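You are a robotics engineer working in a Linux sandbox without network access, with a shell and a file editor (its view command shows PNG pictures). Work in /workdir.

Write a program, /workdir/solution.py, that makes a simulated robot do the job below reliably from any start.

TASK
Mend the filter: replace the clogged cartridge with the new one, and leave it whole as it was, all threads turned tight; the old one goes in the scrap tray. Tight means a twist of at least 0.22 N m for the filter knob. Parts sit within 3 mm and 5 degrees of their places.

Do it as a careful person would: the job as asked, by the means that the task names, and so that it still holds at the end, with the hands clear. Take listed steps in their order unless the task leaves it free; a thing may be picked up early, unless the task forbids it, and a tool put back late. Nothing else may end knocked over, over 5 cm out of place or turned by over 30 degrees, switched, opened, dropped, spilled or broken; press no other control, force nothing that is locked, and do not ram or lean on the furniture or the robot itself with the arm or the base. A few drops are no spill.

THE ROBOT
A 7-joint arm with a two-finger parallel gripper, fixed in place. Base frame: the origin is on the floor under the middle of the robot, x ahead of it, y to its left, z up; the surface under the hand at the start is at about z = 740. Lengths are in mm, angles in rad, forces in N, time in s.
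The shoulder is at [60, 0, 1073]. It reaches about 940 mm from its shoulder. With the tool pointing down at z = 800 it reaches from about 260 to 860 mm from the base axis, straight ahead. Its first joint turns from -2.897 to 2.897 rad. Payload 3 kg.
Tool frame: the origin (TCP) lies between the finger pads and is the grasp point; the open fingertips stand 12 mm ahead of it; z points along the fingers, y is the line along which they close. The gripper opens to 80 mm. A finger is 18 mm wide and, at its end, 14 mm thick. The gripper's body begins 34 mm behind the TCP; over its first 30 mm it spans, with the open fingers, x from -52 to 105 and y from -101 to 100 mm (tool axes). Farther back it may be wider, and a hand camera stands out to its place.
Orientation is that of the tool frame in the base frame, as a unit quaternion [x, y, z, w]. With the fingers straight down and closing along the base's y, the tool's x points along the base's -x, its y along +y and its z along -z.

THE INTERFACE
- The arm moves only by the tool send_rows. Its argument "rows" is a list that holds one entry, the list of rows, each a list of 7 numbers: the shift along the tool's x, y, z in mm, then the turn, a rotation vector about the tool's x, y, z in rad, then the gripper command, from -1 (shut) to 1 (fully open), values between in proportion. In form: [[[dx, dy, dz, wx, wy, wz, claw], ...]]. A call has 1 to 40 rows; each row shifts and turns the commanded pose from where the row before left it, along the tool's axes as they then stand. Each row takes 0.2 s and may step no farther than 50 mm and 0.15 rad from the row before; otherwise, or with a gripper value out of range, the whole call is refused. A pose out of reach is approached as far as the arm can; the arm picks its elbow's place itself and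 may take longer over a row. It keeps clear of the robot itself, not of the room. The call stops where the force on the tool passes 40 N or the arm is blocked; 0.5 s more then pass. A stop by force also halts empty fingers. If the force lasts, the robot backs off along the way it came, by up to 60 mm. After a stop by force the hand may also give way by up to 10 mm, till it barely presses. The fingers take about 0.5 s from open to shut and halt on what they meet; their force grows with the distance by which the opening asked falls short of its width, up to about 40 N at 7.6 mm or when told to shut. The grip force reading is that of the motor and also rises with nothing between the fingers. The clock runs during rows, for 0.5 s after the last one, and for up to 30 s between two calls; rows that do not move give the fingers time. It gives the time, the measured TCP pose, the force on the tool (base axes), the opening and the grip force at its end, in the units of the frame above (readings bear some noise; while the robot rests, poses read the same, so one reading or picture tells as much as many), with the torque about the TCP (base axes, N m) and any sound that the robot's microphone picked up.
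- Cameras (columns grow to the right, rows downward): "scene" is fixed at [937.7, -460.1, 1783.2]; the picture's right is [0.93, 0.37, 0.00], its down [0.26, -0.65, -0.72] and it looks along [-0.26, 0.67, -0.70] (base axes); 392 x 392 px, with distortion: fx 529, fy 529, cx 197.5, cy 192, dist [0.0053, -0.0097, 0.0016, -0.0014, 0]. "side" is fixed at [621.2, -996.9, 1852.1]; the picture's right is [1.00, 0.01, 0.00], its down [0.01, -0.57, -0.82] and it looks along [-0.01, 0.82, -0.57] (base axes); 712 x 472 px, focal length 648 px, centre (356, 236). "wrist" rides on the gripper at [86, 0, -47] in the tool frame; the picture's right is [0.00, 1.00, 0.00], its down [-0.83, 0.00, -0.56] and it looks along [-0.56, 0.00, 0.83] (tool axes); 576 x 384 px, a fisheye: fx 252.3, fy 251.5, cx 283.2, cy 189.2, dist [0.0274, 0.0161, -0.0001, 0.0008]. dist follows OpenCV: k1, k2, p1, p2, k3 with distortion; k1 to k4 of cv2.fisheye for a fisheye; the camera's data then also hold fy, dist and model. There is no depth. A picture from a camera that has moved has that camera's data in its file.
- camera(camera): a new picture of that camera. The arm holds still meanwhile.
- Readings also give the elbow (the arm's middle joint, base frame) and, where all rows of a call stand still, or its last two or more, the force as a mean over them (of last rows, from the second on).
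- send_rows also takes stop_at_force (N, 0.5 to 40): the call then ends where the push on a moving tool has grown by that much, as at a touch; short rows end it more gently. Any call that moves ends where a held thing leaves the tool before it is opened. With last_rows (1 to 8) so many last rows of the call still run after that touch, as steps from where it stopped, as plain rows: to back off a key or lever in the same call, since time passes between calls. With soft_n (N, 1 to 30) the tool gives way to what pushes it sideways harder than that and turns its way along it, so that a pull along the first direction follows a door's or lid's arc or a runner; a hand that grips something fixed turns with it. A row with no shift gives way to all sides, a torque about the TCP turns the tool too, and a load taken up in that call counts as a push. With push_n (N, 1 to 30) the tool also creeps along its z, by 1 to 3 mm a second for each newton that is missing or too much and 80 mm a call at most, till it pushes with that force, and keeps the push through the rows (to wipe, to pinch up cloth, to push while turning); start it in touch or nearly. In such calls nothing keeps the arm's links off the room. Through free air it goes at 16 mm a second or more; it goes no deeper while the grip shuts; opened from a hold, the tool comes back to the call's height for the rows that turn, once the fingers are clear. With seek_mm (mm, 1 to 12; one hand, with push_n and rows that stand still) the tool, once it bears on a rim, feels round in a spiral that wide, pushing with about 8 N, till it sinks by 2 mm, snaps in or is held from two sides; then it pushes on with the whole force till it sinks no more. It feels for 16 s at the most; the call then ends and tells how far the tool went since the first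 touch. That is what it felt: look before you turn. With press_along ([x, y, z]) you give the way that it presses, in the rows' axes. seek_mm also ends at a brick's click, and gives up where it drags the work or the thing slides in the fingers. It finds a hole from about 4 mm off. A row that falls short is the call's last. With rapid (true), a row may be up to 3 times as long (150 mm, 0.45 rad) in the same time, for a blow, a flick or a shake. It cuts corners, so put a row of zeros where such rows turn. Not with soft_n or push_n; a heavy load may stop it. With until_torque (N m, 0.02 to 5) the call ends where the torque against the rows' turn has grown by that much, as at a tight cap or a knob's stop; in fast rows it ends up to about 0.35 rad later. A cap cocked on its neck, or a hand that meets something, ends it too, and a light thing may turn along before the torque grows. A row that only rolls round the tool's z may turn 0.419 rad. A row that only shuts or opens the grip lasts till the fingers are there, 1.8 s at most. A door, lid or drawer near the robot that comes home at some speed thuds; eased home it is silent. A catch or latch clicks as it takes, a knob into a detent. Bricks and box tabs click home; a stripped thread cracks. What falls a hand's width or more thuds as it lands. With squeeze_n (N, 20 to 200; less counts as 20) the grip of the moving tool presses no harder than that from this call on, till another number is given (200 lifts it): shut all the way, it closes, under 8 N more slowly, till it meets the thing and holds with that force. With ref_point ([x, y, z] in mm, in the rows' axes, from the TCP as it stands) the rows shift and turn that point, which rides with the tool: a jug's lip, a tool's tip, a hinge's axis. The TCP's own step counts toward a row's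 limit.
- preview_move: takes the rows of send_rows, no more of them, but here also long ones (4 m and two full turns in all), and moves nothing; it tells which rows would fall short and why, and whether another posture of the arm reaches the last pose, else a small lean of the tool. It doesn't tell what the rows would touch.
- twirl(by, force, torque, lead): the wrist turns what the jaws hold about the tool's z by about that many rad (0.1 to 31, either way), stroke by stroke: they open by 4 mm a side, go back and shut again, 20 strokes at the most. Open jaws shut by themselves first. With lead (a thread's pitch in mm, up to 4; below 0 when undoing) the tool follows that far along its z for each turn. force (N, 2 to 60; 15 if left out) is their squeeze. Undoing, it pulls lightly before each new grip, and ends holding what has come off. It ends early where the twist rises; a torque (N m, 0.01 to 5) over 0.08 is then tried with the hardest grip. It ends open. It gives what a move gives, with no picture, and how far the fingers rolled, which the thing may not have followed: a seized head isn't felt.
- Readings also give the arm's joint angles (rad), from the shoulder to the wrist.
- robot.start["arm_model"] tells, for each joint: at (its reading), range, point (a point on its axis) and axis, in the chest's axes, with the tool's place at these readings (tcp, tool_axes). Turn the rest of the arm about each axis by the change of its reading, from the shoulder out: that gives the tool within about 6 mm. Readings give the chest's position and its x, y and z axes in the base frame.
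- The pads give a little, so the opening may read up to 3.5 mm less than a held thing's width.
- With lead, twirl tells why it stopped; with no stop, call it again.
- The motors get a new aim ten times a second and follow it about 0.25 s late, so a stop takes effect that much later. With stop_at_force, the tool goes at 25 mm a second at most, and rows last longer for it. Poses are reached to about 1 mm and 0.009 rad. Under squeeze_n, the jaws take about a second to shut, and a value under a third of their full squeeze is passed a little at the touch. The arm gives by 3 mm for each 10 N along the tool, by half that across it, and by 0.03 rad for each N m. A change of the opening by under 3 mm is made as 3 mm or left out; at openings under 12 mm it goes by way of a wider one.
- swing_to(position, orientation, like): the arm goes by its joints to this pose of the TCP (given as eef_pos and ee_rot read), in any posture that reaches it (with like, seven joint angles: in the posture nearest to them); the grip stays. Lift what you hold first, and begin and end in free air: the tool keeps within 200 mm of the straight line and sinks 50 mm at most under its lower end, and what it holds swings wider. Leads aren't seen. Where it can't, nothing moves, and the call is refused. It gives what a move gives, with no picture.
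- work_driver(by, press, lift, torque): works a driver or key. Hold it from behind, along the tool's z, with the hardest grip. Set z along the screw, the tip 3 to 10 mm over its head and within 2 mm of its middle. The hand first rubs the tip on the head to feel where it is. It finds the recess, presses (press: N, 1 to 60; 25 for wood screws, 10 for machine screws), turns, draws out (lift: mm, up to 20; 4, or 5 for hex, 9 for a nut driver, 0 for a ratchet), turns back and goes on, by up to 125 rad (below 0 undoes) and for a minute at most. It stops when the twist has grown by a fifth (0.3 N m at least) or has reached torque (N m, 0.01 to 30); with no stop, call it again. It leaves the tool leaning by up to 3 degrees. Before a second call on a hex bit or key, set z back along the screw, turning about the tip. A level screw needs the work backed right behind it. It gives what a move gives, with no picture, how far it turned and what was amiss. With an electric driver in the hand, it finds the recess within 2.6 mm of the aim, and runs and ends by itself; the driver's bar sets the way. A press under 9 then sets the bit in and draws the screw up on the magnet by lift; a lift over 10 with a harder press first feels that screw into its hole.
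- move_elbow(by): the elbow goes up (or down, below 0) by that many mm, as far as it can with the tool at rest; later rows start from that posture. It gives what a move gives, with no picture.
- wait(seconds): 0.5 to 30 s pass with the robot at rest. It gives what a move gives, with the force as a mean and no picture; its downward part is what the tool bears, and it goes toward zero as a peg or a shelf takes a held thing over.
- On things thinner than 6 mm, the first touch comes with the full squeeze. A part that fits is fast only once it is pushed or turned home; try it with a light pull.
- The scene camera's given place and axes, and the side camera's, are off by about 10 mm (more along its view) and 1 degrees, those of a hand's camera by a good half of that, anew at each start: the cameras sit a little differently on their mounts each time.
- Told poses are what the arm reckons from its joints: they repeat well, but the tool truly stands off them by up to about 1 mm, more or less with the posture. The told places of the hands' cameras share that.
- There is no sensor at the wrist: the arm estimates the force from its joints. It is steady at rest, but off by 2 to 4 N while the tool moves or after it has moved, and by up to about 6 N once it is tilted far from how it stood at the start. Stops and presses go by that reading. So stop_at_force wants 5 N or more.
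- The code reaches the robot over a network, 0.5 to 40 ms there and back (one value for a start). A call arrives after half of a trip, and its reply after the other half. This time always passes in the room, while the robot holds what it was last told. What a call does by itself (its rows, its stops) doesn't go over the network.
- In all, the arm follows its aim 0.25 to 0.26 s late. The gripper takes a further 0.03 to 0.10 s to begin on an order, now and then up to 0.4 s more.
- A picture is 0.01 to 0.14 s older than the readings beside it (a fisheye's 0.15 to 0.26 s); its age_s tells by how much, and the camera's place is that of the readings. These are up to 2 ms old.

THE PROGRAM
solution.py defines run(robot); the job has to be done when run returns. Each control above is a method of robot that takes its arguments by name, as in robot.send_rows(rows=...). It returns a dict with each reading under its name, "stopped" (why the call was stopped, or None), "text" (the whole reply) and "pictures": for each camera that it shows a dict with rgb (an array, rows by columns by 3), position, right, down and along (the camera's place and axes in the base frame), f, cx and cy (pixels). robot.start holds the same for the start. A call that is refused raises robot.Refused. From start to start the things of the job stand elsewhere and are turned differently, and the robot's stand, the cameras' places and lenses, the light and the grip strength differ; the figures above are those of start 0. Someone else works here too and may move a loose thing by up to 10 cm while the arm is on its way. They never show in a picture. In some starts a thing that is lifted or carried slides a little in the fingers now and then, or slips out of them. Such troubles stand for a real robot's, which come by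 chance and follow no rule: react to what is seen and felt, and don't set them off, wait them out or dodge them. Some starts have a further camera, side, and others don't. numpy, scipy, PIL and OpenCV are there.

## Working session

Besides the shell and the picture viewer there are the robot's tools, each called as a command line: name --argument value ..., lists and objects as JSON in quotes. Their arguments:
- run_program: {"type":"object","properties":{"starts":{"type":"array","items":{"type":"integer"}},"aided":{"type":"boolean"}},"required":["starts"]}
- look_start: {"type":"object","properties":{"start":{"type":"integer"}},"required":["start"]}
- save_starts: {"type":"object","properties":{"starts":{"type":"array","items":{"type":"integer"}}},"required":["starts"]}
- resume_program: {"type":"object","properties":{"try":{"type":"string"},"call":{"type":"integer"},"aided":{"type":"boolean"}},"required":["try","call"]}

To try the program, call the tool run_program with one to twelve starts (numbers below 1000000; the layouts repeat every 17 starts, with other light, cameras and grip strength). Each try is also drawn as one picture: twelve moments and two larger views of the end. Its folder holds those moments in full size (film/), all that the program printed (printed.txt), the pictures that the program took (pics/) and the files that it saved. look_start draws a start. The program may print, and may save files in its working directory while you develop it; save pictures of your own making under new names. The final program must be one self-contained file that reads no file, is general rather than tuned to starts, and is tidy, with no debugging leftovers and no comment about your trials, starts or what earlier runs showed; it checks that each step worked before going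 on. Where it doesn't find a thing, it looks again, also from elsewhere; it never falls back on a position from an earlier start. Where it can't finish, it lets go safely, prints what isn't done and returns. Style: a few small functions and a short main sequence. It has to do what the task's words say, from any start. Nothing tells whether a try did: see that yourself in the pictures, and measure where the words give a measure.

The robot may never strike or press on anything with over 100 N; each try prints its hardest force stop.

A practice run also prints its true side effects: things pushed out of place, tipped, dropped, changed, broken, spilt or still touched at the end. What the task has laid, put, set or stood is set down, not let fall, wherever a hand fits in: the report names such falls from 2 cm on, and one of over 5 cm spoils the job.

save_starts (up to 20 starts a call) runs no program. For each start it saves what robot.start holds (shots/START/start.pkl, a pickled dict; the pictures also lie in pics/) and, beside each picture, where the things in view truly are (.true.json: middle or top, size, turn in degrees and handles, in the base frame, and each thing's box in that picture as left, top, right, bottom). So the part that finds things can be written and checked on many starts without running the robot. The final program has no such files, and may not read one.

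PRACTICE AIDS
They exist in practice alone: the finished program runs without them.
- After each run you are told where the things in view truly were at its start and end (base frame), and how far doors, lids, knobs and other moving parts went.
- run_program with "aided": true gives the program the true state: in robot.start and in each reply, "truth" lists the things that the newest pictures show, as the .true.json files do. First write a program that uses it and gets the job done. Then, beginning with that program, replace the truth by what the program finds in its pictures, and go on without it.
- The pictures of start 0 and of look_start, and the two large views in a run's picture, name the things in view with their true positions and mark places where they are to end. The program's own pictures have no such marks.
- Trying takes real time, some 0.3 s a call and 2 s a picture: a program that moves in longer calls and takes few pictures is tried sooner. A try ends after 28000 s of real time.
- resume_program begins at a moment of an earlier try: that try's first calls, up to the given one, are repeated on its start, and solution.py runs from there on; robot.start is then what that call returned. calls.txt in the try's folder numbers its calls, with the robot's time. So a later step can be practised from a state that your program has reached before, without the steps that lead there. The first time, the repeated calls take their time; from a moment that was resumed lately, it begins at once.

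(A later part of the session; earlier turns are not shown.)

```bash
cd /workdir/dev; cat p4_job.py
```

```text
# ---------------------------------------------------------------- finding

def fixed_views(arm):
    return [arm.look(camera) for camera in arm.robot.start["pictures"] if camera != "wrist"]


def filter_guesses(arm):
    """Places where the filter may be: first from the fixed cameras, then all round the robot."""
    found = [guess for view in fixed_views(arm)
             for guess in spot(view, WHOLE_FILTER, area(at(SHOULDER, LID_TOP), 950))]
    yield from (place for _, place in sorted(found, key=lambda guess: -guess[0])[:3])
    for angle in azimuth(arm.pos) + np.array([0, -0.5, -1, -1.5, 0.5, 1]):
        yield at(SHOULDER + 680 * heading(angle), LID_TOP)


def overview(bench, place):
    """A picture of the table around place, from high up."""
    bench.arm.travel(bench.viewpoint(place - 170 * heading(azimuth(place)), TABLE + 390))
    return bench.arm.look()


def calibrate_on_lid(bench, lid):
    """Look at the lid from several poses to learn where the wrist camera truly is."""
    arm, yaw = bench.arm, azimuth(lid)
    views, lids = [], []
    for back, left, height, turn in ((0, 0, 128, 0), (0, 0, 48, 0), (60, 0, 58, 0), (20, 60, 68, 0),
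                                     (20, -60, 68, 0), (0, 0, 68, -1.4), (0, 0, 68, 1.6),
                                     (0, 0, 68, 3.1)):
        pos = at(lid, LID_TOP + height) - back * heading(yaw) + left * heading(yaw + np.pi / 2)
        (arm.move if views else arm.travel)(Pose(pos, yaw + turn))
        views.append(arm.look())
        found = spot(views[-1], KNOBBED_LID, area(lid, 130), least=0.4)
        if not found or views[1:] and apart(found[0][1], lid) > 30:
            raise Trouble("the filter's lid is not where it was seen")
        lids.append(found[0][1])
        lid = lids[0]
    mount, axis, share = calibrate(views, lids)
    if share < 0.8:
        raise Trouble("the views of the lid do not agree")
    arm.mount, bench.axis, bench.spout = mount, axis, spout_heading(views, axis)


def survey(bench):
    """Find the filter, calibrate the wrist camera, and map the table with tray and cartridge."""
    bench.arm.open(80)
    for guess in filter_guesses(bench.arm):
        view = overview(bench, guess)
        found = spot(view, WHOLE_FILTER, area(guess, 290), least=0.35)
        if found:
            break
    else:
        raise Trouble("the filter is not to be seen")
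    bench.table = TableMap(view, found[0][1])
    calibrate_on_lid(bench, found[0][1])
    view, axis, new = overview(bench, bench.axis), bench.axis, bench.new
    places = area(at(axis, TABLE + new.height), 380)
    bench.tray = search(bench, "scrap tray", axis, lambda v: spot_tray(v, axis, 520), view)
    new.top = search(bench, new.name, axis, lambda v: measure(v, new.shape, places), view)
    bench.table = TableMap(view, axis, [(axis, 80, KNOB_TOP), (new.top, 34, new.top[2]),
                                        (bench.tray.mean(0), 100, TRAY_RIM)])


def spot_standing(bench, part, view, places):
    """The top of a part that the view shows upright at one of these places, or None."""
    places = likely(view, part.shape, places)
    top = measure(view, part.shape, places[bench.in_sight(part, view, places)])
    return top if top is not None and bench.in_sight(part, view, top[None])[0] else None


def glance(bench, view):
    """Note where the view shows the tray and the standing parts, as they may have been moved."""
    for part in bench.loose_parts():
        top = spot_standing(bench, part, view, area(part.top, 110)) if part.upright else None
        part.top = part.top if top is None else top
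    rim = None if bench.tray is None else spot_tray(view, bench.tray.mean(0), 220)
    bench.tray = bench.tray if rim is None else rim


def search(bench, name, centre, find, view=None):
    """What find gives for the view at hand, or else for views from over and around centre."""
    found = view and find(view)
    for far, angle in [(0, 0), *product((170, 340), (np.pi, 1.7, -1.7, 2.4, -2.4))]:
        if found is None:
            place = centre + far * heading(azimuth(centre) + angle)
            bench.arm.travel(bench.viewpoint(place, TRAVEL + (40 if far else 0)))
            view = bench.arm.look()
            found = find(view)
            if not bench.arm.hold:
                glance(bench, view)
    if found is None:
        raise Trouble(f"the {name} is not to be seen")
    return found


def find_filter(bench, view):
    """Note where the open filter's axis now is."""
    shape, z = [(BARE_RING, RING_TOP), (FILLED_RING, RING_TOP), (LID, LID_TOP)][len(bench.stack)]
    places = area(at(bench.axis, z), 130)
    bench.axis = search(bench, "filter", bench.axis, lambda v: measure(v, shape, places), view)


def spot_on_rod(bench, part, view):
    """The top and the axis of a part that the view shows on the rod, or None."""
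    shape, z = (KNOBBED_LID, LID_TOP) if part is bench.knob else (part.shape, part.home)
    places = area(at(bench.axis, z), 130)
    axis = measure(view, shape, places)
    if axis is not None:
        bench.axis = axis
        bench.stack += [] if part in bench.stack else [part]
        return at(axis, part.home), UP
    if part is bench.knob and part in bench.stack and measure(view, LID, places) is not None:
        bench.stack.remove(part)
        bench.wound = 0.0
        raise Trouble("the knob is not on the lid")
    return None


def spot_on_lid(bench, view):
    """The top and the axis of the knob if the view shows it on the lid beside the rod, or None."""
    ways, lid = arc(1, 0, 0, 355, 72), at(bench.axis, LID_TOP)
    tops = np.concatenate([at(lid, KNOB_TOP) + radius * ways for radius in range(20, 31, 2)])
    scores = (mark_scores(view, KNOB_ON_LID, tops).reshape(-1, len(ways))
              * view.read(view.colour["soot"], lid + 22 * ways)
              * view.read(view.colour["blue"], lid - 24 * ways))
    steep = apart(view.pos, lid) < view.pos[2] - LID_TOP
    return (tops[scores.argmax()], UP) if steep and scores.max() > 0.6 else None


def spot_on_table(bench, part, view):
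    """The top and the axis of a part that the view shows on the table, or None."""
    if part.upright or part is not bench.knob:
        top = spot_standing(bench, part, view, area(at(view.pos, TABLE + part.height), 330))
        if top is not None or part.upright:
            return None if top is None else (top, UP)
    cells = grid(at(view.pos, TABLE + part.width / 2), 330, 2.0)
    seen = bench.in_sight(part, view, cells)
    if part is bench.knob:
        return spot_dropped_knob(view, cells, seen)
    score, top, up = spot_lying(view, part.lying, cells[seen])
    if score < 0.25:
        return None
    foot = top - part.height * up
    if part is not bench.housing and (top + foot - 2 * part.top + 500 * part.up) @ up < 0:
        return foot, -up       # a cartridge's ends look alike, but it topples with its top outward
    return top, up


def find_part(bench, part, view=None):
    """Note where the part now is, how it lies, and whether it is on the rod."""
    centre = bench.axis if part in bench.stack else part.middle

    def find(view):
        found = spot_on_rod(bench, part, view) if apart(centre, bench.axis) < 40 else None
        if not found and part is bench.knob and bench.stack[-1:] == [bench.housing]:
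            found = spot_on_lid(bench, view)
        return found if found or part in bench.stack else spot_on_table(bench, part, view)

    part.top, part.up = search(bench, part.name, centre, find, view)


def check_hold(arm, view):
    """See how the held part sits in the fingers, since it may have slid."""
    hold = arm.hold
    if hold.part.shape is KNOB or hold.turn:
        return
    best, most = None, 0.45
    for slide, swing in [(s, w) for s in (0, 4, 8, -4, -8) for w in (0, -0.15, 0.15)]:
        lean = lean_of(arm.yaw, arm.tilt - hold.tilt + swing)
        pose, share = fit(view, hold.part.shape, np.r_[arm.held_top() - slide * UP, lean[:2]],
                          (2, 2, 2, 0.05, 0.05))
        if share > most + 0.05:
            best, most = pose, share
        if most > 0.75:
            break
    if best is not None:
        hold.offset = (best[:3] - arm.pos) @ arm.axes * [1, 0, 1]
        hold.tilt = arm.tilt - best[3:] @ lean_of(arm.yaw, 1)[:2]


# ---------------------------------------------------------------- handling

def reach_down(arm, pose, part, slack=4):
    """Lower the open fingers round a part from just above it."""
    arm.move(pose.at(pose.pos[2] + 35), within=1.0)
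    if arm.lower(pose, pose.pos[2]) and arm.pos[2] > pose.pos[2] + slack:
        raise Trouble(f"the fingers met something beside the {part.name}")


def approach(bench, part, tilts):
    """Bring the open fingers round an upright part, looking once more from just above it."""
    arm = bench.arm
    arm.open(part.opening)
    for _ in range(4):
        aim = part.top
        pose, _ = bench.choose(part, grips(part, tilts))
        arm.travel(pose.at(aim[2] + 50))
        find_part(bench, part, arm.look())
        if np.linalg.norm(part.top - aim) < 8 and arm.pos[2] < aim[2] + 55:
            pose.pos = part.top - part.depth * UP
            return reach_down(arm, pose, part)
    raise Trouble(f"the {part.name} does not stay in view")


def grasp(bench, part, hold=None):
    arm = bench.arm
    arm.shut(SQUEEZE)
    if not part.width - 6 < arm.gap < part.width + 3:
        raise Trouble(f"the fingers missed the {part.name}")
    arm.hold = hold or Hold(part, (part.top - arm.pos) @ arm.axes * [1, 0, 1], arm.tilt)
    if part in bench.stack:
        bench.stack.remove(part)


def pick(bench, part):
    approach(bench, part, TILTS)
    grasp(bench, part)


def lift(arm):
    """Raise the held part a little, and give it up if the filter's weight comes along."""
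    start, part = arm.pose(), arm.hold.part
    arm.move(start.at(start.pos[2] + 9))
    if arm.force[2] < -11:
        arm.move(start)
        release(arm)
        raise Trouble(f"the {part.name} is fast on the filter")


def carry(bench, floor):
    """Take the held part over the point floor and see how it is held; gives the picture. It stays
    turned as it first was if it can, and one that is to lie there points its top at the robot."""
    arm, hold = bench.arm, bench.arm.hold
    if apart(arm.pos, bench.axis) < 20 and arm.held_top()[2] < hold.part.home + 10:
        lift(arm)
    unturned, yaws = arm.yaw - hold.part.spin, azimuth(floor) + TURNS
    yaws = np.r_[yaws, np.clip(unturned, yaws[0], yaws[-1])]
    costs = np.abs(yaws - unturned) / 5 - 2 * np.sin(hold.turn) * np.cos(yaws - azimuth(floor))
    goal, = bench.choose(hold.part, zip(costs, (hold.resting(floor, yaw) for yaw in yaws)))
    *via, end = min((bench.low_way(goal, bow) for bow in BOWS), key=bench.hazard)
    arm.move(end, via)
    view = arm.look()
    check_hold(arm, view)
    return view


def release(arm):
    part = arm.hold.part
    part.top, part.up = arm.held_top(), arm.held_up()
    arm.open(part.width + PLAY)
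    arm.move(arm.pose().at(arm.pos[2] + 45), within=6)


def stand(bench, floor):
    """Set the held part down on the point floor, over which it hangs, and let go."""
    arm, part = bench.arm, bench.arm.hold.part
    pose = arm.hold.resting(floor, arm.yaw)
    arm.move(pose.at(max(arm.pos[2], pose.pos[2] + 10)))
    if not arm.lower(pose, pose.pos[2] - 15, pose.pos[2]) or arm.pos[2] > pose.pos[2] + 22:
        raise Trouble(f"the {part.name} did not come to rest where it should")
    release(arm)


def park(bench):
    floor = bench.free_spot(bench.arm.hold.part)
    bench.bad_spots.append(floor)
    carry(bench, floor)
    stand(bench, floor)
    bench.bad_spots.clear()


def look_down_on(bench, part):
    """Look at a part from straight above till it is seen at rest."""
    for _ in range(4):
        aim = part.middle
        bench.arm.travel(bench.viewpoint(aim + 40 * heading(azimuth(aim)), TABLE + 190))
        find_part(bench, part, bench.arm.look())
        if apart(part.middle, aim) < 8 and bench.arm.pos[2] < TABLE + 200:
            return
    raise Trouble(f"the {part.name} does not stay in view")


def right_knob(bench, knob):
    """Feel whether the knob is upright. If it stands higher, it leans on its hub, and falls back
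    when the fingertips draw a small circle on it."""
    arm, knob.up = bench.arm, UP
    pose, _ = bench.choose(knob, grips(knob, TILTS))
    pose.pos = knob.top - 12 * pose.axes[:, 2] + 6 * abs(np.sin(pose.tilt)) * UP
    arm.shut(SQUEEZE)
    arm.travel(pose.at(pose.pos[2] + 40))
    touched = arm.lower(pose, pose.pos[2] - 10, step=2)
    if not touched or abs(arm.pos[2] - pose.pos[2]) > 3:
        knob.doubt()
    if touched and not knob.upright:
        circle = [Pose(arm.pos + shift, pose.yaw, pose.tilt) for shift in arc(7, 0)]
        arm.send(arm.rows_through(circle, 4))
    arm.rise()


def stand_up(bench, part):
    """Find a part, and put it back on its foot if it has fallen over."""
    arm = bench.arm
    find_part(bench, part)
    for _ in range(8):
        if not part.upright:
            look_down_on(bench, part)
        if part.upright:
            return
        if part.up.any():
            pose, hold = bench.choose(part, grips(part, TILTS))
            arm.open(part.opening)
            arm.travel(pose.at(pose.pos[2] + 60))
            reach_down(arm, pose, part, slack=part.width / 3)
            grasp(bench, part, hold)
            park(bench)
            part.doubt()
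        else:
            right_knob(bench, part)
    raise Trouble(f"the {part.name} does not stay upright")


def make_room(bench, part):
    """Move away any tall part that stands close to a part on the table."""
    for other in set(bench.loose_parts()) & {bench.housing, bench.new} - {part}:
        if apart(other.top, part.middle) < 150:
            stand_up(bench, other)
            pick(bench, other)
            park(bench)


def put_on_rod(bench):
    """Lower the held part over the rod as far as it goes by its weight, and let go."""
    arm, part = bench.arm, bench.arm.hold.part
    seat = part.home - part.height
    for _ in range(4):
        aim = bench.axis
        view, yaw = carry(bench, at(aim, seat)), arm.yaw
        if arm.hold.offset[2] > 1:
            raise Trouble(f"the {part.name} has slid to the fingertips")
        find_filter(bench, view)
        if apart(bench.axis, aim) < 5:
            break
    else:
        raise Trouble("the filter does not stay in view")
    pose = arm.hold.resting(at(bench.axis, seat), yaw)
    above = pose.at(pose.pos[2] + ROD_TOP + CLEAR - seat)
    if arm.pos[2] > above.pos[2] + 25 or apart(arm.pos, above.pos) > 25:
        arm.travel(above)
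    arm.move(above, within=0.8)
    for _ in range(3):
        arm.lower(pose, pose.pos[2] - 6, pose.pos[2])
        if arm.held_top()[2] > part.home + 3:
            check_hold(arm, arm.look())
        if arm.held_top()[2] < part.home + 3:
            break
        arm.feel_in()
        if part is bench.knob and arm.held_top()[2] < part.home + 10:
            break              # it is on, but has slid in the fingers
        pose.pos = at(arm.pos, pose.pos[2])
    else:
        raise Trouble(f"the {part.name} does not go down on the rod")
    release(arm)


def put_in_tray(bench):
    """Stand the held part in the middle of the scrap tray."""
    for _ in range(4):
        aim = bench.tray.mean(0)
        view = carry(bench, aim)
        bench.tray = search(bench, "scrap tray", aim, lambda v: spot_tray(v, aim, 300), view)
        if apart(bench.arm.held_top(), bench.tray.mean(0)) < 15:
            return stand(bench, at(bench.tray.mean(0), TRAY_FLOOR))
    raise Trouble("the scrap tray does not stay in view")


def unscrew(bench):
    """Undo the knob and keep hold of it."""
    arm, knob = bench.arm, bench.knob
    approach(bench, knob, [0.0])
    for _ in range(4):
        arm.twirl(by=-25, lead=-PITCH)
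        if "come off" in arm.stopped:
            break
    else:
        raise Trouble("the knob does not come off")
    knob.top, knob.home, bench.wound = arm.pos + knob.depth * UP, KNOB_TOP + THREAD, 0.0
    grasp(bench, knob)


def screw_down(bench):
    """Run the knob down its thread till it meets the lid."""
    arm = bench.arm
    approach(bench, bench.knob, [0.0])
    for _ in range(4):
        bench.wound += arm.twirl(by=14, lead=PITCH, torque=0.15)
        if arm.stopped:
            break
    if not arm.stopped or bench.wound / (2 * np.pi) * PITCH < 0.7 * THREAD:
        unscrew(bench)
        raise Trouble("the knob did not take the thread")
    bench.knob.home = KNOB_TOP
    bench.knob.top[2] = KNOB_TOP


def tighten(bench):
    """Turn the knob tight, bearing down on it so that the loose filter does not turn along."""
    arm = bench.arm
    approach(bench, bench.knob, [0.0])
    start, twists = arm.pose(), []
    for _ in range(16):
        if arm.yaw < start.yaw - 1.0:
            arm.move(start, within=1)
        arm.shut(200)
        arm.send([(0, 0, 2, 0, 0, 0)] * 5 + [(0, 0, 0, 0, 0, 0.025)] * 4 + [STILL] * 2)
        held = arm.twist
        arm.send([(0, 0, -5, 0, 0, 0)] * 2)
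        arm.open(bench.knob.opening)
        twists.append(held - arm.twist)
        if len(twists) > 2 and np.mean(twists[-2:]) > TIGHT:
            return
    raise Trouble("the knob does not get tight")


# ---------------------------------------------------------------- the job

def take_off(bench, part):
    """See to it that a part of the filter stands on the table."""
    stand_up(bench, part)
    if part.top[2] - part.height > TABLE + 10:
        if part is bench.knob and part in bench.stack:
            unscrew(bench)
        else:
            pick(bench, part)
        park(bench)


def in_tray(bench, part):
    find_part(bench, part)
    return apart(part.middle, bench.tray.mean(0)) < 35


def scrap(bench, part):
    """Stand a part in the scrap tray, unless it is there already, and see that it is there."""
    if in_tray(bench, part):
        return
    stand_up(bench, part)
    pick(bench, part)
    put_in_tray(bench)
    if not in_tray(bench, part):
        raise Trouble(f"the {part.name} is not in the tray")


def put_on(bench, part):
    """Fetch a part, put it on the rod, and see that it is there."""
    stand_up(bench, part)
    if part not in bench.stack:
        pick(bench, part)
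        put_on_rod(bench)
        find_part(bench, part)
    if part not in bench.stack:
        raise Trouble(f"the {part.name} is not on the rod")


def screw_on(bench, knob):
    if not bench.wound:
        put_on(bench, knob)
    screw_down(bench)
    tighten(bench)


def free_hand(bench):
    """Put down whatever is held and take the open hand up out of the way."""
    arm = bench.arm
    if arm.hold:
        park(bench)
    if arm.claw == -1:
        arm.open(arm.gap + PLAY)
    arm.rise()


def persist(bench, name, step, *parts):
    """Do a step, afresh after each trouble; tells whether it got done."""
    for attempt in range(ATTEMPTS):
        try:
            bench.variety = 0.7 * (attempt > 1)
            if attempt:
                free_hand(bench)
                for part in set(parts) & set(bench.loose_parts()):
                    part.doubt()
                    if attempt > 1:
                        make_room(bench, part)
            step(bench, *parts)
            return True
        except (Trouble, bench.arm.robot.Refused) as trouble:
            print(f"Trying to {name}: {trouble}")
    return False


def run(robot):
    bench = Bench(Arm(robot))
    steps = [("find the parts", survey),
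             ("take the knob off", take_off, bench.knob),
             ("take the housing off", take_off, bench.housing),
             ("scrap the clogged cartridge", scrap, bench.old),
             ("fit the new cartridge", put_on, bench.new),
             ("put the housing on", put_on, bench.housing),
             ("screw the knob on", screw_on, bench.knob),
             ("see that the clogged cartridge is still in the tray", scrap, bench.old)]
    while steps and persist(bench, *steps[0]):
        steps.pop(0)
    persist(bench, "free the hand", free_hand)
    if steps:
        print("Not done:", ", ".join(step[0] for step in steps))
    else:
        print("The filter has its new cartridge and is closed tight; the old one is in the tray.")
```

```bash
cd /workdir/dev; cat p2_vision.py; cat shim.py; cat mc.py; cat rec.py; cat x_drop2.py
```

```text
# ---------------------------------------------------------------- seeing

class View:
    """One picture with its camera's geometry and its colour maps."""

    def __init__(self, picture, mount=np.zeros(6)):
        self.focal = np.array([picture["f"], picture.get("fy", picture["f"])])
        self.centre = np.array([picture["cx"], picture["cy"]])
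        self.dist = np.array(picture.get("dist", np.zeros(5)), float)
        self.fisheye = picture.get("model") == "fisheye"
        axes = np.array([picture["right"], picture["down"], picture["along"]], float).T
        self.told = np.array(picture["position"], float), Rotation.from_matrix(axes).as_matrix()
        self.remount(mount)
        raw = np.asarray(picture["rgb"], np.float32)
        self.rgb = cv2.GaussianBlur(raw, (0, 0), 0.7)
        red, green, blue = np.moveaxis(self.rgb, -1, 0)
        value = self.rgb.max(-1)
        rows, columns = value.shape
        centre = np.s_[: rows * 2 // 3, columns // 5: -columns // 5]
        bright = np.percentile(value[centre], 60)
        cool, cold = (green - red) / (green + red + 8), (blue - red) / (blue + red + 20)
        colder, shade = cold - np.median(cold[centre]), value / bright
        self.contrast = {"blue": raw[..., 2] - raw[..., 0],
                         "black": 800 * np.clip(colder, 0, 0.1)
                         - 60 * np.log(np.clip(raw.mean(-1) / bright, 0.12, 0.55))}
        self.colour = {"blue": ramp(cold, 0.04, 0.17),
                       "bluish": ramp(colder, 0.12, 0.22),
                       "dark": ramp(shade, 0.62, 0.42),
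                       "black": np.maximum(ramp(shade, 0.42, 0.3),
                                           ramp(colder, 0.025, 0.06) * ramp(shade, 0.95, 0.75)),
                       "brown": ramp(-cool, 0.11, 0.2),
                       "teal": ramp(cool - np.median(cool[centre]), 0.02, 0.045),
                       "red": ramp((red - green) / (red + green + 20), 0.27, 0.35)
                       * ramp(blue / (green + 1), 0.45, 0.6)}
        v, u = np.indices(value.shape)
        u, v = (u - self.centre[0]) / self.focal[0], (v - self.centre[1]) / self.focal[1]
        self.colour["black"] *= (np.hypot(u, v) < 1.08) & (v < 0.27)    # not lens rim or pads
        self.colour["soot"] = self.colour["black"] * (1 - self.colour["blue"])

    def remount(self, mount):
        """Correct the told camera pose by a shift and a turn in the camera's own axes."""
        self.pos = self.told[0] + self.told[1] @ mount[:3]
        self.axes = self.told[1] @ Rotation.from_rotvec(mount[3:]).as_matrix()

    def project(self, points):
        x, y, z = np.moveaxis((points - self.pos) @ self.axes, -1, 0)
        k = self.dist
        if self.fisheye:
            radius = np.hypot(x, y) + 1e-9
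            angle = np.arctan2(radius, z)
            q = angle ** 2
            gain = angle * (1 + q * (k[0] + q * (k[1] + q * (k[2] + q * k[3])))) / radius
            u, v = x * gain, y * gain
        else:
            x, y = np.clip(np.array([x, y]) / np.maximum(z, 1e-3), -1.5, 1.5)
            q = x * x + y * y
            gain = 1 + q * (k[0] + q * (k[1] + q * k[4]))
            u = x * gain + 2 * k[2] * x * y + k[3] * (q + 2 * x * x)
            v = y * gain + 2 * k[3] * x * y + k[2] * (q + 2 * y * y)
        return np.stack([u, v], -1) * self.focal + self.centre

    def read(self, image, points, outside=0.0):
        return sample(image, self.project(points), outside)


def sample(image, pixels, outside):
    return ndimage.map_coordinates(image, [pixels[..., 1], pixels[..., 0]], order=1, cval=outside)


def mark_scores(view, shape, tops, up=UP):
    """How well the picture's colours agree with the shape at each of these places."""
    across = np.cross(up, view.pos - tops)
    across /= np.linalg.norm(across, axis=1, keepdims=True) + 1e-9
    frames = np.stack([np.cross(across, up), across, 0 * across + up], 1)
    scores = np.ones(len(tops))
    for colour, present, points in shape.marks:
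        live = scores > 0.1
        share = view.read(view.colour[colour], tops[live, None] + points @ frames[live]).mean(1)
        scores[live] *= share if present else 1 - share
    return scores


def likely(view, shape, tops):
    """Those places near which the picture has the shape's colour at all."""
    if not len(tops):
        return tops
    size = int(2 * shape.profile[-1][0] * view.focal[0] / max(view.pos[2] - tops[0, 2], 40)) + 3
    nearby = cv2.dilate(view.colour[shape.colour], np.ones((size, size), np.uint8))
    return tops[view.read(nearby, tops) > 0.6]


def spot(view, shape, tops, least=0.25):
    """The best few of these places for the top of the upright shape, as (score, place)."""
    tops = likely(view, shape, tops)
    scores = mark_scores(view, shape, tops)
    found = []
    while len(found) < 4 and len(scores) and scores.max() > least:
        best = tops[scores.argmax()]
        found.append((scores.max(), best))
        scores[apart(tops, best) < 25] = 0
    return found


def spot_lying(view, shape, tops):
    """The score, the top and the axis that best fit the shape lying on its side."""
    tops, angles = likely(view, shape, tops), np.radians(np.arange(0, 360, 10))
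    if not len(tops):
        return 0.0, None, None
    scores = np.array([mark_scores(view, shape, tops, heading(angle)) for angle in angles])
    turn, place = np.unravel_index(scores.argmax(), scores.shape)
    tops = grid(tops[place], 5, 1.0).reshape(-1, 3)
    angles = angles[turn] + np.radians(np.arange(-20, 21, 1))
    scores = np.array([mark_scores(view, shape, tops, heading(angle)) for angle in angles])
    weights = (scores / scores.max()) ** 12
    weights /= weights.sum()
    return scores.max(), weights.sum(0) @ tops, heading(weights.sum(1) @ angles)


def spot_dropped_knob(view, cells, allowed):
    """The top and the axis of the knob, whichever way it lies, or None. The axis is zero where
    the dome is up, since a knob that leans on its hub then looks much like an upright one."""
    black = allowed & (view.read(view.colour["black"] - view.colour["red"], cells) > 0.7)
    labels, count = ndimage.label(ndimage.binary_opening(black, iterations=3))
    blobs = [cells[labels == label] for label in range(1, count + 1)]
    middles = [blob.mean(0) for blob in blobs
               if 90 < len(blob) < 340 and apart(blob, blob.mean(0)).max() < 26]
    if not middles:
        return None
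    middle = min(middles, key=lambda middle: apart(middle, view.pos))
    shade, spots = view.rgb.mean(-1) + 4, grid(at(middle, TABLE + 22), 6, 0.5).reshape(-1, 1, 3)
    hubs = np.percentile(view.read(shade, spots + arc(7.5, 0), 1.0), 20, axis=1)
    holes = view.read(shade, spots + arc(1.5, 0), 1.0).mean(1) / hubs
    if holes.min() < 0.45:
        return at(spots[holes.argmin(), 0], TABLE), -UP
    score, top, up = spot_lying(view, LYING_KNOB, area(middle, 16))
    return (top, up) if score > 0.55 else (at(middle, TABLE + 22), 0 * UP)


def outline(profile, eye, count=72):
    """The points of a turned profile that form its outline as seen from eye."""
    angle = np.arange(count) * 2 * np.pi / count
    corners = np.array([(0, profile[0][1]), *profile, (0, profile[-1][1])], float)
    radius, z = corners[:-1, :1], corners[:-1, 1:]
    out, rise = np.diff(corners, axis=0).T[:, :, None]
    across = eye[0] * np.cos(angle) + eye[1] * np.sin(angle)
    facing = out * (eye[2] - z) - rise * (across - radius) > 0
    corner, turn = np.nonzero(facing[:-1] != facing[1:])
    radius, z = corners[corner + 1].T
    return np.stack([radius * np.cos(angle[turn]), radius * np.sin(angle[turn]), z], -1)


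def behind(points, eye, radius, low, high):
    """Which points a cylinder on the z axis hides from eye."""
    hidden = False
    for height in np.linspace(low, high, 12):
        along = np.clip((height - points[..., 2:]) / (eye[2] - points[..., 2:]), 0, 1)
        hidden |= (apart(points + along * (eye - points), UP) < radius) & (along[..., 0] > 0)
    return hidden


def trace(view, shape, pose, reach):
    """Edges within reach px of the shape's outline: its points, the edges, their normals, and
    the number of points that were tried."""
    axes = lean_axes(pose)
    eye = (view.pos - pose[:3]) @ axes
    points = outline(shape.profile, eye)
    if shape.cover:
        points = points[~behind(points, eye, *shape.cover)]
    pixels = view.project(points @ axes.T + pose[:3])
    along = view.project((points + np.cross(UP, points) / 200) @ axes.T + pose[:3]) - pixels
    along /= np.linalg.norm(along, axis=1, keepdims=True) + 1e-9
    middle = view.project(pose[:3] + axes[:, 2] * np.mean(shape.profile, 0)[1])
    normals = along[:, ::-1] * [1, -1]
    normals *= np.sign(((pixels - middle) * normals).sum(1, keepdims=True))
    offsets = np.arange(-reach - 3, reach + 3.1, 0.25)
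    lines = pixels[:, None] + offsets[:, None] * normals[:, None]
    values = np.mean([sample(view.contrast[shape.colour], lines + side * along[:, None], np.nan)
                      for side in (-1.5, 0, 1.5)], 0)
    drop = -4 * ndimage.gaussian_filter1d(np.nan_to_num(values), 4, order=1)[:, 12:-12]
    peak = drop.argmax(1).clip(1, drop.shape[1] - 2)
    before, best, after = (drop[np.arange(len(peak)), peak + k] for k in (-1, 0, 1))
    good = np.isfinite(values).all(1) & (best > 3.5) & (best >= np.maximum(before, after))
    shift = offsets[12 + peak] + (before - after) / np.minimum(before - 2 * best + after, -1e-6) / 8
    edges = pixels + (shift + EDGE_BIAS)[:, None] * normals
    return points[good], edges[good], normals[good], len(points)


def misfit(view, pose, traced):
    points, edges, normals, _ = traced
    return ((view.project(points @ lean_axes(pose).T + pose[:3]) - edges) * normals).sum(1)


def fit(view, shape, pose, slack):
    """Refine a pose on the picture's edges; slack is how far each of its numbers may be off.
    Gives the pose and the share of the outline that then lies on an edge."""
    pose, slack = np.r_[pose, 0, 0][:5], np.array(slack, float)
    ripple = shape.ripple * view.focal[0] / np.linalg.norm(view.pos - pose[:3])
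    moves = np.zeros(5)
    for reach in (7, 4, 2.5):
        traced = trace(view, shape, pose + moves * slack, reach + ripple)
        moves = least_squares(
            lambda m: np.r_[misfit(view, pose + m * slack, traced), 0.5 * m], moves,
            loss="soft_l1" if reach > 5 else "cauchy", f_scale=reach / 5 + 2 * ripple).x
    pose = pose + moves * slack
    return pose, (np.abs(misfit(view, pose, traced)) < 1 + ripple).sum() / max(traced[3], 12)


def measure(view, shape, tops):
    """The exact middle of the upright shape's top among these level places, or None."""
    for _, rough in spot(view, shape, tops, least=0.55):
        pose, share = fit(view, shape, rough, (5, 5, 0 if shape.ripple else 1, 0, 0))
        if share >= shape.least and abs(pose[2] - rough[2]) < 0.06 * (view.pos[2] - rough[2]):
            top = fit(view, shape, at(pose, rough[2]), (5, 5, 0, 0, 0))[0][:3]
            if mark_scores(view, shape, top[None])[0] > 0.4:
                return top
    return None


def calibrate(views, lids):
    """The wrist camera's true mount and the lid's place, from its rough places in the views."""
    pixels = [view.project(lid) for view, lid in zip(views, lids)]

    def solve(errors, start, scale):
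        def total(x):
            for view in views:
                view.remount(x[:6])
            return np.concatenate([*errors(np.r_[x[6:], LID_TOP, 0, 0]), x[:3] / 15, x[3:6] / 0.03])
        x = least_squares(total, start, loss="soft_l1", f_scale=scale, x_scale="jac").x
        total(x)
        return x

    x = solve(lambda pose: [view.project(pose[:3]) - pixel for view, pixel in zip(views, pixels)],
              np.r_[np.zeros(6), np.median(lids, 0)[:2]], 1.0)
    for reach in (7, 4, 3, 2.5):
        traces = [trace(view, KNOBBED_LID, np.r_[x[6:], LID_TOP, 0, 0], reach) for view in views]
        x = solve(lambda pose: [misfit(v, pose, t) for v, t in zip(views, traces)], x, reach / 10)
    pose = np.r_[x[6:], LID_TOP, 0, 0]
    near = sum((np.abs(misfit(v, pose, t)) < 1.3).sum() for v, t in zip(views, traces))
    return x[:6], pose[:3], near / sum(t[3] for t in traces)


def spout_heading(views, axis):
    """The direction from the filter's axis in which all views show the edges of the spout."""
    headings = np.array([heading(angle) for angle in np.radians(np.arange(0, 360, 2))])
    points = at(axis, TABLE) + headings[:, None] * SPOUT[:, :1] + UP * SPOUT[:, 1:]
    edges = 0
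    for view in views:
        slope = ndimage.gaussian_gradient_magnitude(np.log(view.rgb.sum(-1) + 10), 1.0)
        edges += np.log(view.read(cv2.GaussianBlur(slope, (0, 0), 1.0), points, 0.01) + 0.005)
    return headings[edges.mean(1).argmax()]


def spot_tray(view, centre, half):
    """Points all round the rim of the red tray in the square around centre, or None."""
    cells = grid(at(centre, TRAY_RIM - 3), half, 3.0)
    red = (view.read(view.colour["red"], cells) > 0.5).astype(np.uint8)
    red = cv2.morphologyEx(red, cv2.MORPH_OPEN, np.ones((2, 2), np.uint8))
    rim, least = None, np.inf
    for contour in cv2.findContours(red, cv2.RETR_EXTERNAL, cv2.CHAIN_APPROX_SIMPLE)[0]:
        box = cv2.minAreaRect(contour)
        off = np.abs(3.0 * np.sort(box[1]) - [112, 142]).max()
        if off < min(least, 28) and cv2.contourArea(contour) > 0.5 * np.prod(box[1]):
            corners = cells[0, 0] + np.c_[3.0 * cv2.boxPoints(box)[:, ::-1], np.full(4, 3.0)]
            rim = np.linspace(corners, np.roll(corners, 1, 0), 10, endpoint=False).reshape(-1, 3)
            least = off
    return rim


class TableMap:
    """The table around the filter: how far each cell is from clutter, and the line where the boards
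    behind it begin. What the known cylinders (place, radius, top) hide or shade is no clutter."""
    STEP = 4.0

    def __init__(self, view, axis, known=()):
        self.cells = grid(at(axis, TABLE), 440, self.STEP)
        rgb = np.stack([view.read(view.rgb[..., k], self.cells) for k in range(3)], -1)
        rgb = cv2.GaussianBlur(rgb, (0, 0), 0.8)
        total = rgb.sum(-1) + 1
        tint = rgb / total[..., None]
        around = (np.abs(apart(self.cells, axis) - 130) < 50) & (total > 60)
        unusual = np.abs(tint - np.median(tint[around], 0)).sum(-1)
        rough = ndimage.gaussian_gradient_magnitude(np.log(total), 0.8) / self.STEP
        bare = (unusual < 0.035) & (rough < 0.016) & (total > 60)
        bare = ndimage.binary_opening(ndimage.binary_closing(bare), iterations=2)
        labels, _ = ndimage.label(bare)
        sizes = np.bincount(labels[around], minlength=2)
        sizes[0] = 0
        bare = np.isin(labels, np.nonzero(sizes > 0.1 * sizes.max())[0])
        offsets = self.cells[bare] - at(axis, TABLE)
        normals = [heading(a) for a in azimuth(axis) + np.radians(np.arange(-80, 81))]
        depths = np.arange(60, 340, self.STEP)
        counts = np.array([np.histogram(offsets @ normal, depths)[0] for normal in normals], float)
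        drops = -ndimage.gaussian_filter1d(counts, 1.5, axis=1, order=1, mode="nearest")
        turn, depth = np.unravel_index(drops.argmax(), drops.shape)
        self.behind = normals[turn]
        self.wall = axis @ self.behind + depths[depth]
        shady = np.zeros_like(bare)
        for place, radius, top in known:
            foot = at(place, 0)
            bare |= behind(self.cells - foot, view.pos - foot, radius, TABLE, top)
            shady |= (apart(self.cells, place) < radius + 75) & (unusual < 0.1)
        patches, _ = ndimage.label(~bare)
        bare |= ~np.isin(patches, patches[~shady])
        bare &= self.before(self.cells) > 0
        self.room = self.STEP * (ndimage.distance_transform_edt(bare)
                                 - ndimage.distance_transform_edt(~bare))

    def before(self, points):
        """How far points are in front of the boards' foot."""
        return self.wall - points @ self.behind

    def room_at(self, points):
        return sample(self.room, (points - self.cells[0, 0])[..., 1::-1] / self.STEP, -99.0)


# ======== development shim ========
import pickle as _pk, traceback as _tb, time as _time, builtins as _bi
_log=open('log.txt','w')
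def _w(*a):
    _bi.print(*a,file=_log); _log.flush()
def print(*a):
    _bi.print(*a); _w('PRINT',*a)
np.set_printoptions(precision=2,suppress=True,linewidth=200)
_SH={'filter knob':'K','clear filter housing':'H','clogged cartridge':'O','cartridge':'N','scrap tray':'T'}
class _Proxy:
    def __init__(s,r): s.r=r; s.start=r.start; s.Refused=r.Refused; s.n=0; s.last=r.start
    def __getattr__(s,name):
        f=getattr(s.r,name)
        def g(**kw):
            s.n+=1
            try: r=f(**kw)
            except s.Refused as e: _w('REFUSED',name,e); raise
            o={k:v for k,v in kw.items() if k!='rows'}
            if 'rows' in kw: R=np.array(kw['rows'][0]); o=f"{len(R)}r {R[:,:3].sum(0).round(1)} c{R[-1,6]:.2f} {o or ''}"
            if name=='preview_move': _w('  #%d preview'%s.n,r['text']); return r
            extra=[l for l in r['text'].split('\n') if not l.startswith(('mean force','t:','eef_pos','ee_rot','wrist_','finger_','joint','elbow','chest','truth')) and l.strip() and name!='camera' and (r['stopped'] or '~~')[:20] not in l]
            if name=='camera': _w('  #%d'%s.n,'camera',kw['camera'])
            else: s.last=r; _w('  #%d'%s.n,name[:4],o,'t%.1f'%r['t'],r['eef_pos'],'F',r['wrist_force'],'Tz',r['wrist_torque'][2],'gap',r['finger_gap'],'STOP '+r['stopped'].replace('the force on the tool changed by as much as was asked','touch').split('; the commanded')[0][:150] if r['stopped'] else '',' | '.join(extra)[:300])
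            if name=='camera':
                pic=r['pictures'][kw['camera']]
                _pk.dump(dict(pic=pic,truth=r.get('truth'),p=np.array(s.last['eef_pos']),R=Rotation.from_quat(s.last['ee_rot']).as_matrix(),gap=s.last['finger_gap'],mount=_B[0].arm.mount if _B else np.zeros(6)),open('c%03d.pkl'%s.n,'wb'))
                if r.get('truth'): _w('     TRUE',' '.join('%s%s y%s t%s'%(_SH[t['name']],t['centre'],t.get('yaw'),t.get('tilt')) for t in r['truth'] if t['name'] in _SH and 'centre' in t))
            return r
        return g
_B=[]
def _dump():
    b=_B[0]; parts={k:getattr(b,k) for k in ('knob','housing','old','new')}; name=lambda p:[k for k,v in parts.items() if v is p][0]; h=b.arm.hold
    _pk.dump(dict(parts={k:{a:x for a,x in p.__dict__.items() if a not in('shape','lying')} for k,p in parts.items()},stack=[name(p) for p in b.stack],axis=b.axis,spout=b.spout,tray=b.tray,wound=b.wound,
        table=b.table and b.table.__dict__,mount=b.arm.mount,claw=b.arm.claw,hold=h and (name(h.part),h.offset,h.tilt,h.turn)),open('state%03d.st'%b.arm.robot.n,'wb'))
def _restore(robot,f):
    d=_pk.load(open(f,'rb')); b=Bench(Arm(_Proxy(robot)))
    for k,p in d['parts'].items(): getattr(b,k).__dict__.update(p)
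    b.stack=[getattr(b,k) for k in d['stack']]; b.axis,b.spout,b.tray=d['axis'],d['spout'],d['tray']
    b.wound=d.get('wound',0.0); b.table=TableMap.__new__(TableMap); b.table.__dict__.update(d['table']); b.arm.mount=d['mount']; b.arm.claw=d['claw']
    if d['hold']: b.arm.hold=Hold(getattr(b,d['hold'][0]),*d['hold'][1:])
    return b
def _short(x):
    if isinstance(x,(Part,)): return x.name
    if isinstance(x,Shape): return [k for k,v in globals().items() if v is x][0]
    if isinstance(x,list) and x and isinstance(x[0],Pose): return ' '.join('%.0f'%(p.pos[2]-740) for p in x)
    if isinstance(x,Hold): return 'Hold(%s %s tilt %.0f turn %.0f)'%(x.part.name,x.offset.round(1),np.degrees(x.tilt),np.degrees(x.turn))
    if isinstance(x,(Bench,Arm,View,list)) or callable(x) or hasattr(x,'__next__'): return '.'
    if isinstance(x,np.ndarray) and x.shape==(40,3): return 'rim%s'%x.mean(0).round(1)
    if isinstance(x,np.ndarray) and x.size>8: return '[..]'
    if isinstance(x,Pose): return 'Pose(%s yaw-az %.0f tilt %.0f)'%(x.pos.round(1),np.degrees(x.yaw-azimuth(x.pos)),np.degrees(x.tilt))
    if isinstance(x,tuple): return '('+','.join(_short(y) for y in x)+')'
    return str(x)
def _wrap(f,enter=False,after=None):
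    import functools
    @functools.wraps(f)
    def g(*a,**k):
        if enter: _w('>>',f.__name__,*[_short(x) for x in a]); _dump()
        r=f(*a,**k)
        if not enter: _w('   =',f.__name__,*[_short(x) for x in a],'->',_short(r),after(*a) if after else '')
        return r
    return g
for _n in 'survey take_off scrap put_on screw_on screw_down tighten unscrew free_hand park put_on_rod stand grasp right_knob look_down_on make_room'.split():
    if _n in globals(): globals()[_n]=_wrap(globals()[_n],True)
for _n in 'calibrate spot_tray spout_heading spot_on_rod spot_on_table spot_lying spot_dropped_knob find_filter'.split():
    if _n in globals(): globals()[_n]=_wrap(globals()[_n])
find_filter=_wrap(find_filter.__wrapped__,after=lambda b,*a:b.axis)
check_hold=_wrap(check_hold,after=lambda arm,*a:'offset %s tilt %.1f'%(arm.hold.offset,np.degrees(arm.hold.tilt)))
Bench.choose=_wrap(Bench.choose); Bench.free_spot=_wrap(Bench.free_spot)
_init=Bench.__init__
def _i(s,arm): _init(s,arm); _B.append(s)
Bench.__init__=_i
_run=run
def run(robot):
    t=_time.time()
    try: _run(_Proxy(robot))
    except Exception: _w(_tb.format_exc()); raise
    finally: _w('real %.0f s, cpu %.0f'%(_time.time()-t,_time.process_time()))
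_mv=Arm.move
def _mv2(s,pose,via=(),within=3.0):
    if len(via):
        P=np.array([p.pos for p in [*via,pose]]); c=at(P[-1]-P[0],0); _w('   = way bow %.0f:'%max(np.cross(c/(np.linalg.norm(c)+1e-9),P-P[0])[:,2],key=abs),_short([*via,pose]))
    return _mv(s,pose,via,within)
Arm.move=_mv2
exec(open('/workdir/dev/t14.py').read().split("if __name__")[0])
from multiprocessing import Pool
def state_at(d,label):
    L=open(d+'/log.txt').read().split('\n'); n=0
    for l in L:
        m=re.match(r'  #(\d+) ',l)
        if m: n=int(m.group(1))
        if l.startswith('>> '+label): return restore(d+'/state%03d.st'%n)
def best_room(b,p,posts):
    best=-99
    for cost,pose,hold in grips(p,TILTS):
        r=min(reach_margin(pose),reach_margin(pose.at(TRAVEL)))+10
        if r<best: continue
        points,others=hand_points(pose,p.opening),posts[apart(posts,pose.pos)>15]
        gaps=np.maximum(apart(points[:,None],others)-others[:,3],points[:,2:]-others[:,2])
        before,above=b.table.before(points),points[:,2]-TABLE
        best=max(best,min(r,gaps.min(),(before+.5*above).min()))
        if best>2: break
    return best
def resolve(b,p,m,u,way):
    for _ in range(30):
        s=np.linspace(-.5,.5,9)*p.height; line=m+s[:,None]*u
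        pen=np.r_[62+p.width/2-3-apart(line,b.axis), p.width/2-8-b.table.before(line)]; i=pen.argmax()
        if pen[i]<0.5: return m,u,True
        n=at(line[i]-b.axis,0)/apart(line[i],b.axis) if i<9 else -b.table.behind; d=n*pen[i]
        m=m+0.5*(d-way*(d@way)); u=u+d*s[i%9]/(p.height**2/4)*.5; u/=np.linalg.norm(u)
    return m,u,False
import sys,re
L=open('/workdir/runs/%s/log.txt'%sys.argv[1]).read().split('\n'); key=sys.argv[2]; on=False; last=''; n=0
for l in L:
    if l.startswith('INJECT') or 'slipped' in l: on=True
    if not on: continue
    if 'TRUE' in l:
        m=re.search(key+r'\[[^]]*\] y\S+ t\S+',l); s=m and m[0].replace('.0','')
        if s and s!=last: print('    T',s); last=s
    elif re.match(r'INJECT|PRINT|>> (right_knob|grasp|make|stand|take|put|scrap|screw)',l) or re.search('= (spot_on_table|choose)',l) or ('STOP' in l and 'twir' not in l) or 'squeeze' in l:
        l=re.sub(r'\s+',' ',l.replace('= spot_on_table .','see').replace("{'stop_at_force': 7}",'').replace('= choose .','ch')); print(l[:170]); n+=1
    if n>int(sys.argv[3]): break

# test fixture: lets go of the part at a random place of one or two carries
_move=Arm.move; _plan={}; _count={}
def _move2(s,pose,via=(),within=3.0):
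    if s.hold and len(via):
        n=s.hold.part.name; k=_count[n]=_count.get(n,0)+1
        if (n,k) in _plan:
            rows=s.rows_through([*via,pose],12); m=max(1,int(len(rows)*_plan.pop((n,k)))); h=s.hold
            s.send(rows[:m]); s.hold=None; _w('INJECT drop',n,k,'at',s.pos,'bottom',(s.pos+h.points()@s.axes.T)[:,2].min()-740)
            s.claw=(h.part.width+5)/40-1; s.send((rows[m:]+[STILL]*3)[:3]); s.hold=h; s.claw=-1.0; s.send([STILL]*3)
            via=()
    return _move(s,pose,via,within)
Arm.move=_move2
_run2=run
def run(robot):
    rng=np.random.default_rng(int(abs(robot.start['pictures']['scene']['position'][0])*10)+SEED)
    for i in rng.choice(len(CASES),COUNT,replace=False): _plan[CASES[i]]=rng.uniform(0.5,0.92)
    _w('PLAN',_plan); _run2(robot)
ALL=[('knob',1),('housing',1),('clogged cartridge',1),('new cartridge',1),('housing',2),('knob',2)]
SEED=2; COUNT=1; CASES=[('new cartridge',1)]
```

```bash
cd /workdir/runs; grep -l "leant" */log.txt | head -50; for d in 051_start102001 051_start102008 051_start102015; do echo == $d; grep -n "leant" $d/log.txt | cut -c1-420; done
```

```text
018_start5/log.txt
020_start13/log.txt
021_start13/log.txt
022_start13/log.txt
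051_start102001/log.txt
051_start102008/log.txt
051_start102015/log.txt
== 051_start102001
227:  #128 send 7r [-20.4   0.7   2.3] c-1.00 {'stop_at_force': 7} t440.9 [472.9, 248.5, 838.0] F [0.2, 0.3, -1.3] Tz 0.25 gap 42.6 STOP stopped in row 5: the arm was blocked (hand on something outside) the wrist leant on something, up to 45 N | hardest press of base, trunk or arm so far: 44 N | stops so far: 1
228:  #129 send 7r [-18.4  -1.    4.4] c-1.00 {'stop_at_force': 7} t442.4 [473.7, 248.8, 836.5] F [0.2, 0.1, -0.5] Tz 0.21 gap 42.6 STOP stopped in row 5: the arm was blocked (hand on something outside) the wrist leant on something, up to 46 N | hardest press of base, trunk or arm so far: 46 N | stops so far: 2
229:  #130 send 6r [-16.8  -1.4   5.2] c-1.00 {'stop_at_force': 7} t444.0 [474.6, 248.9, 836.4] F [0.2, 0.4, -1.5] Tz -0.01 gap 42.6 STOP stopped in row 5: touch the wrist leant on something, up to 45 N | hardest press of base, trunk or arm so far: 46 N | stops so far: 2
230:  #131 send 2r [0. 0. 0.] c0.65  t445.1 [474.6, 248.4, 837.7] F [0.7, 0.9, -0.5] Tz 0.04 gap 65.7  the wrist leant on something, up to 19 N | hardest press of base, trunk or arm so far: 46 N | stops so far: 2
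231:  #132 send 5r [44.8  0.2 -4. ] c0.65  t446.6 [473.8, 248.7, 879.4] F [0.0, 0.9, 0.2] Tz 0.25 gap 65.7  the wrist leant on something, up to 19 N | hardest press of base, trunk or arm so far: 46 N | stops so far: 2
== 051_start102008
251:  #135 send 24r [ 34.5 -38.  -72.1] c-1.00  t438.1 [793.4, -61.3, 857.5] F [-2.4, 2.8, 0.8] Tz 0.3 gap 43.1  the wrist leant on something, up to 5 N
256:  #137 send 4r [ 0.2 -0.5  0.7] c-1.00  t439.5 [794.4, -61.3, 857.1] F [-2.4, 3.0, 1.0] Tz 0.4 gap 43.1  the wrist leant on something, up to 10 N
257:  #138 send 14r [-38.8   0.5  11.4] c-1.00 {'stop_at_force': 7} t441.5 [799.2, -61.7, 853.9] F [-4.0, 4.8, 1.7] Tz 0.61 gap 43.1 STOP stopped in row 8: the arm was blocked (hand on something outside) the wrist leant on something, up to 47 N | hardest press of base, trunk or arm so far: 47 N | stops so far: 1
258:  #139 send 13r [-35.5   5.8  10.7] c-1.00 {'stop_at_force': 7} t443.4 [802.8, -60.6, 852.0] F [-3.2, 5.4, 0.5] Tz 0.66 gap 43.1 STOP stopped in row 7: the arm was blocked (hand on something outside) the wrist leant on something, up to 45 N | hardest press of base, trunk or arm so far: 47 N | stops so far: 2
259:  #140 send 13r [-33.2   9.5  11.7] c-1.00 {'stop_at_force': 7} t444.9 [802.5, -61.1, 850.8] F [-2.5, 5.2, -0.1] Tz 0.27 gap 43.1 STOP stopped in row 5: the arm was blocked the wrist leant on something, up to 38 N | hardest press of base, trunk or arm so far: 47 N | stops so far: 3
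260:  #141 send 12r [-32.1   9.4  10.9] c-1.00 {'stop_at_force': 7} t446.1 [803.3, -61.0, 850.6] F [-2.8, 4.6, -0.2] Tz 0.26 gap 43.1 STOP stopped in row 4: the arm was blocked (hand on something outside) the wrist leant on something, up to 23 N | hardest press of base, trunk or arm so far: 47 N | stops so far: 4
261:  #142 send 2r [0. 0. 0.] c0.65  t447.2 [804.1, -60.1, 851.0] F [-3.4, 4.3, 0.1] Tz 0.52 gap 66.1  the wrist leant on something, up to 7 N | hardest press of base, trunk or arm so far: 47 N | stops so far: 4
262:  #143 send 5r [ 43.1  -1.5 -12.9] c0.65  t448.7 [804.2, -60.7, 894.8] F [-3.2, 5.4, -0.2] Tz 0.33 gap 66.1  the wrist leant on something, up to 5 N | hardest press of base, trunk or arm so far: 47 N | stops so far: 4
== 051_start102015
255:  #143 send 13r [-37.2   0.4  10.3] c-1.00 {'stop_at_force': 7} t461.3 [594.7, 184.7, 793.3] F [-1.1, 0.9, -1.0] Tz -0.16 gap 43.0 STOP stopped in row 12: the arm was blocked (forearm on something outside) the forearm leant on something, up to 45 N | hardest press of base, trunk or arm so far: 45 N | stops so far: 1
256:  #144 send 2r [0. 0. 0.] c0.65  t462.4 [594.8, 184.8, 792.9] F [-1.7, 1.1, -0.6] Tz -0.11 gap 66.0  the forearm leant on something, up to 6 N | hardest press of base, trunk or arm so far: 45 N | stops so far: 1
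257:  #145 send 5r [ 43.2  -0.2 -12.6] c0.65  t463.9 [594.7, 184.3, 837.7] F [-1.0, -0.3, -0.9] Tz -0.26 gap 66.0  the forearm leant on something, up to 6 N | hardest press of base, trunk or arm so far: 45 N | stops so far: 1
```

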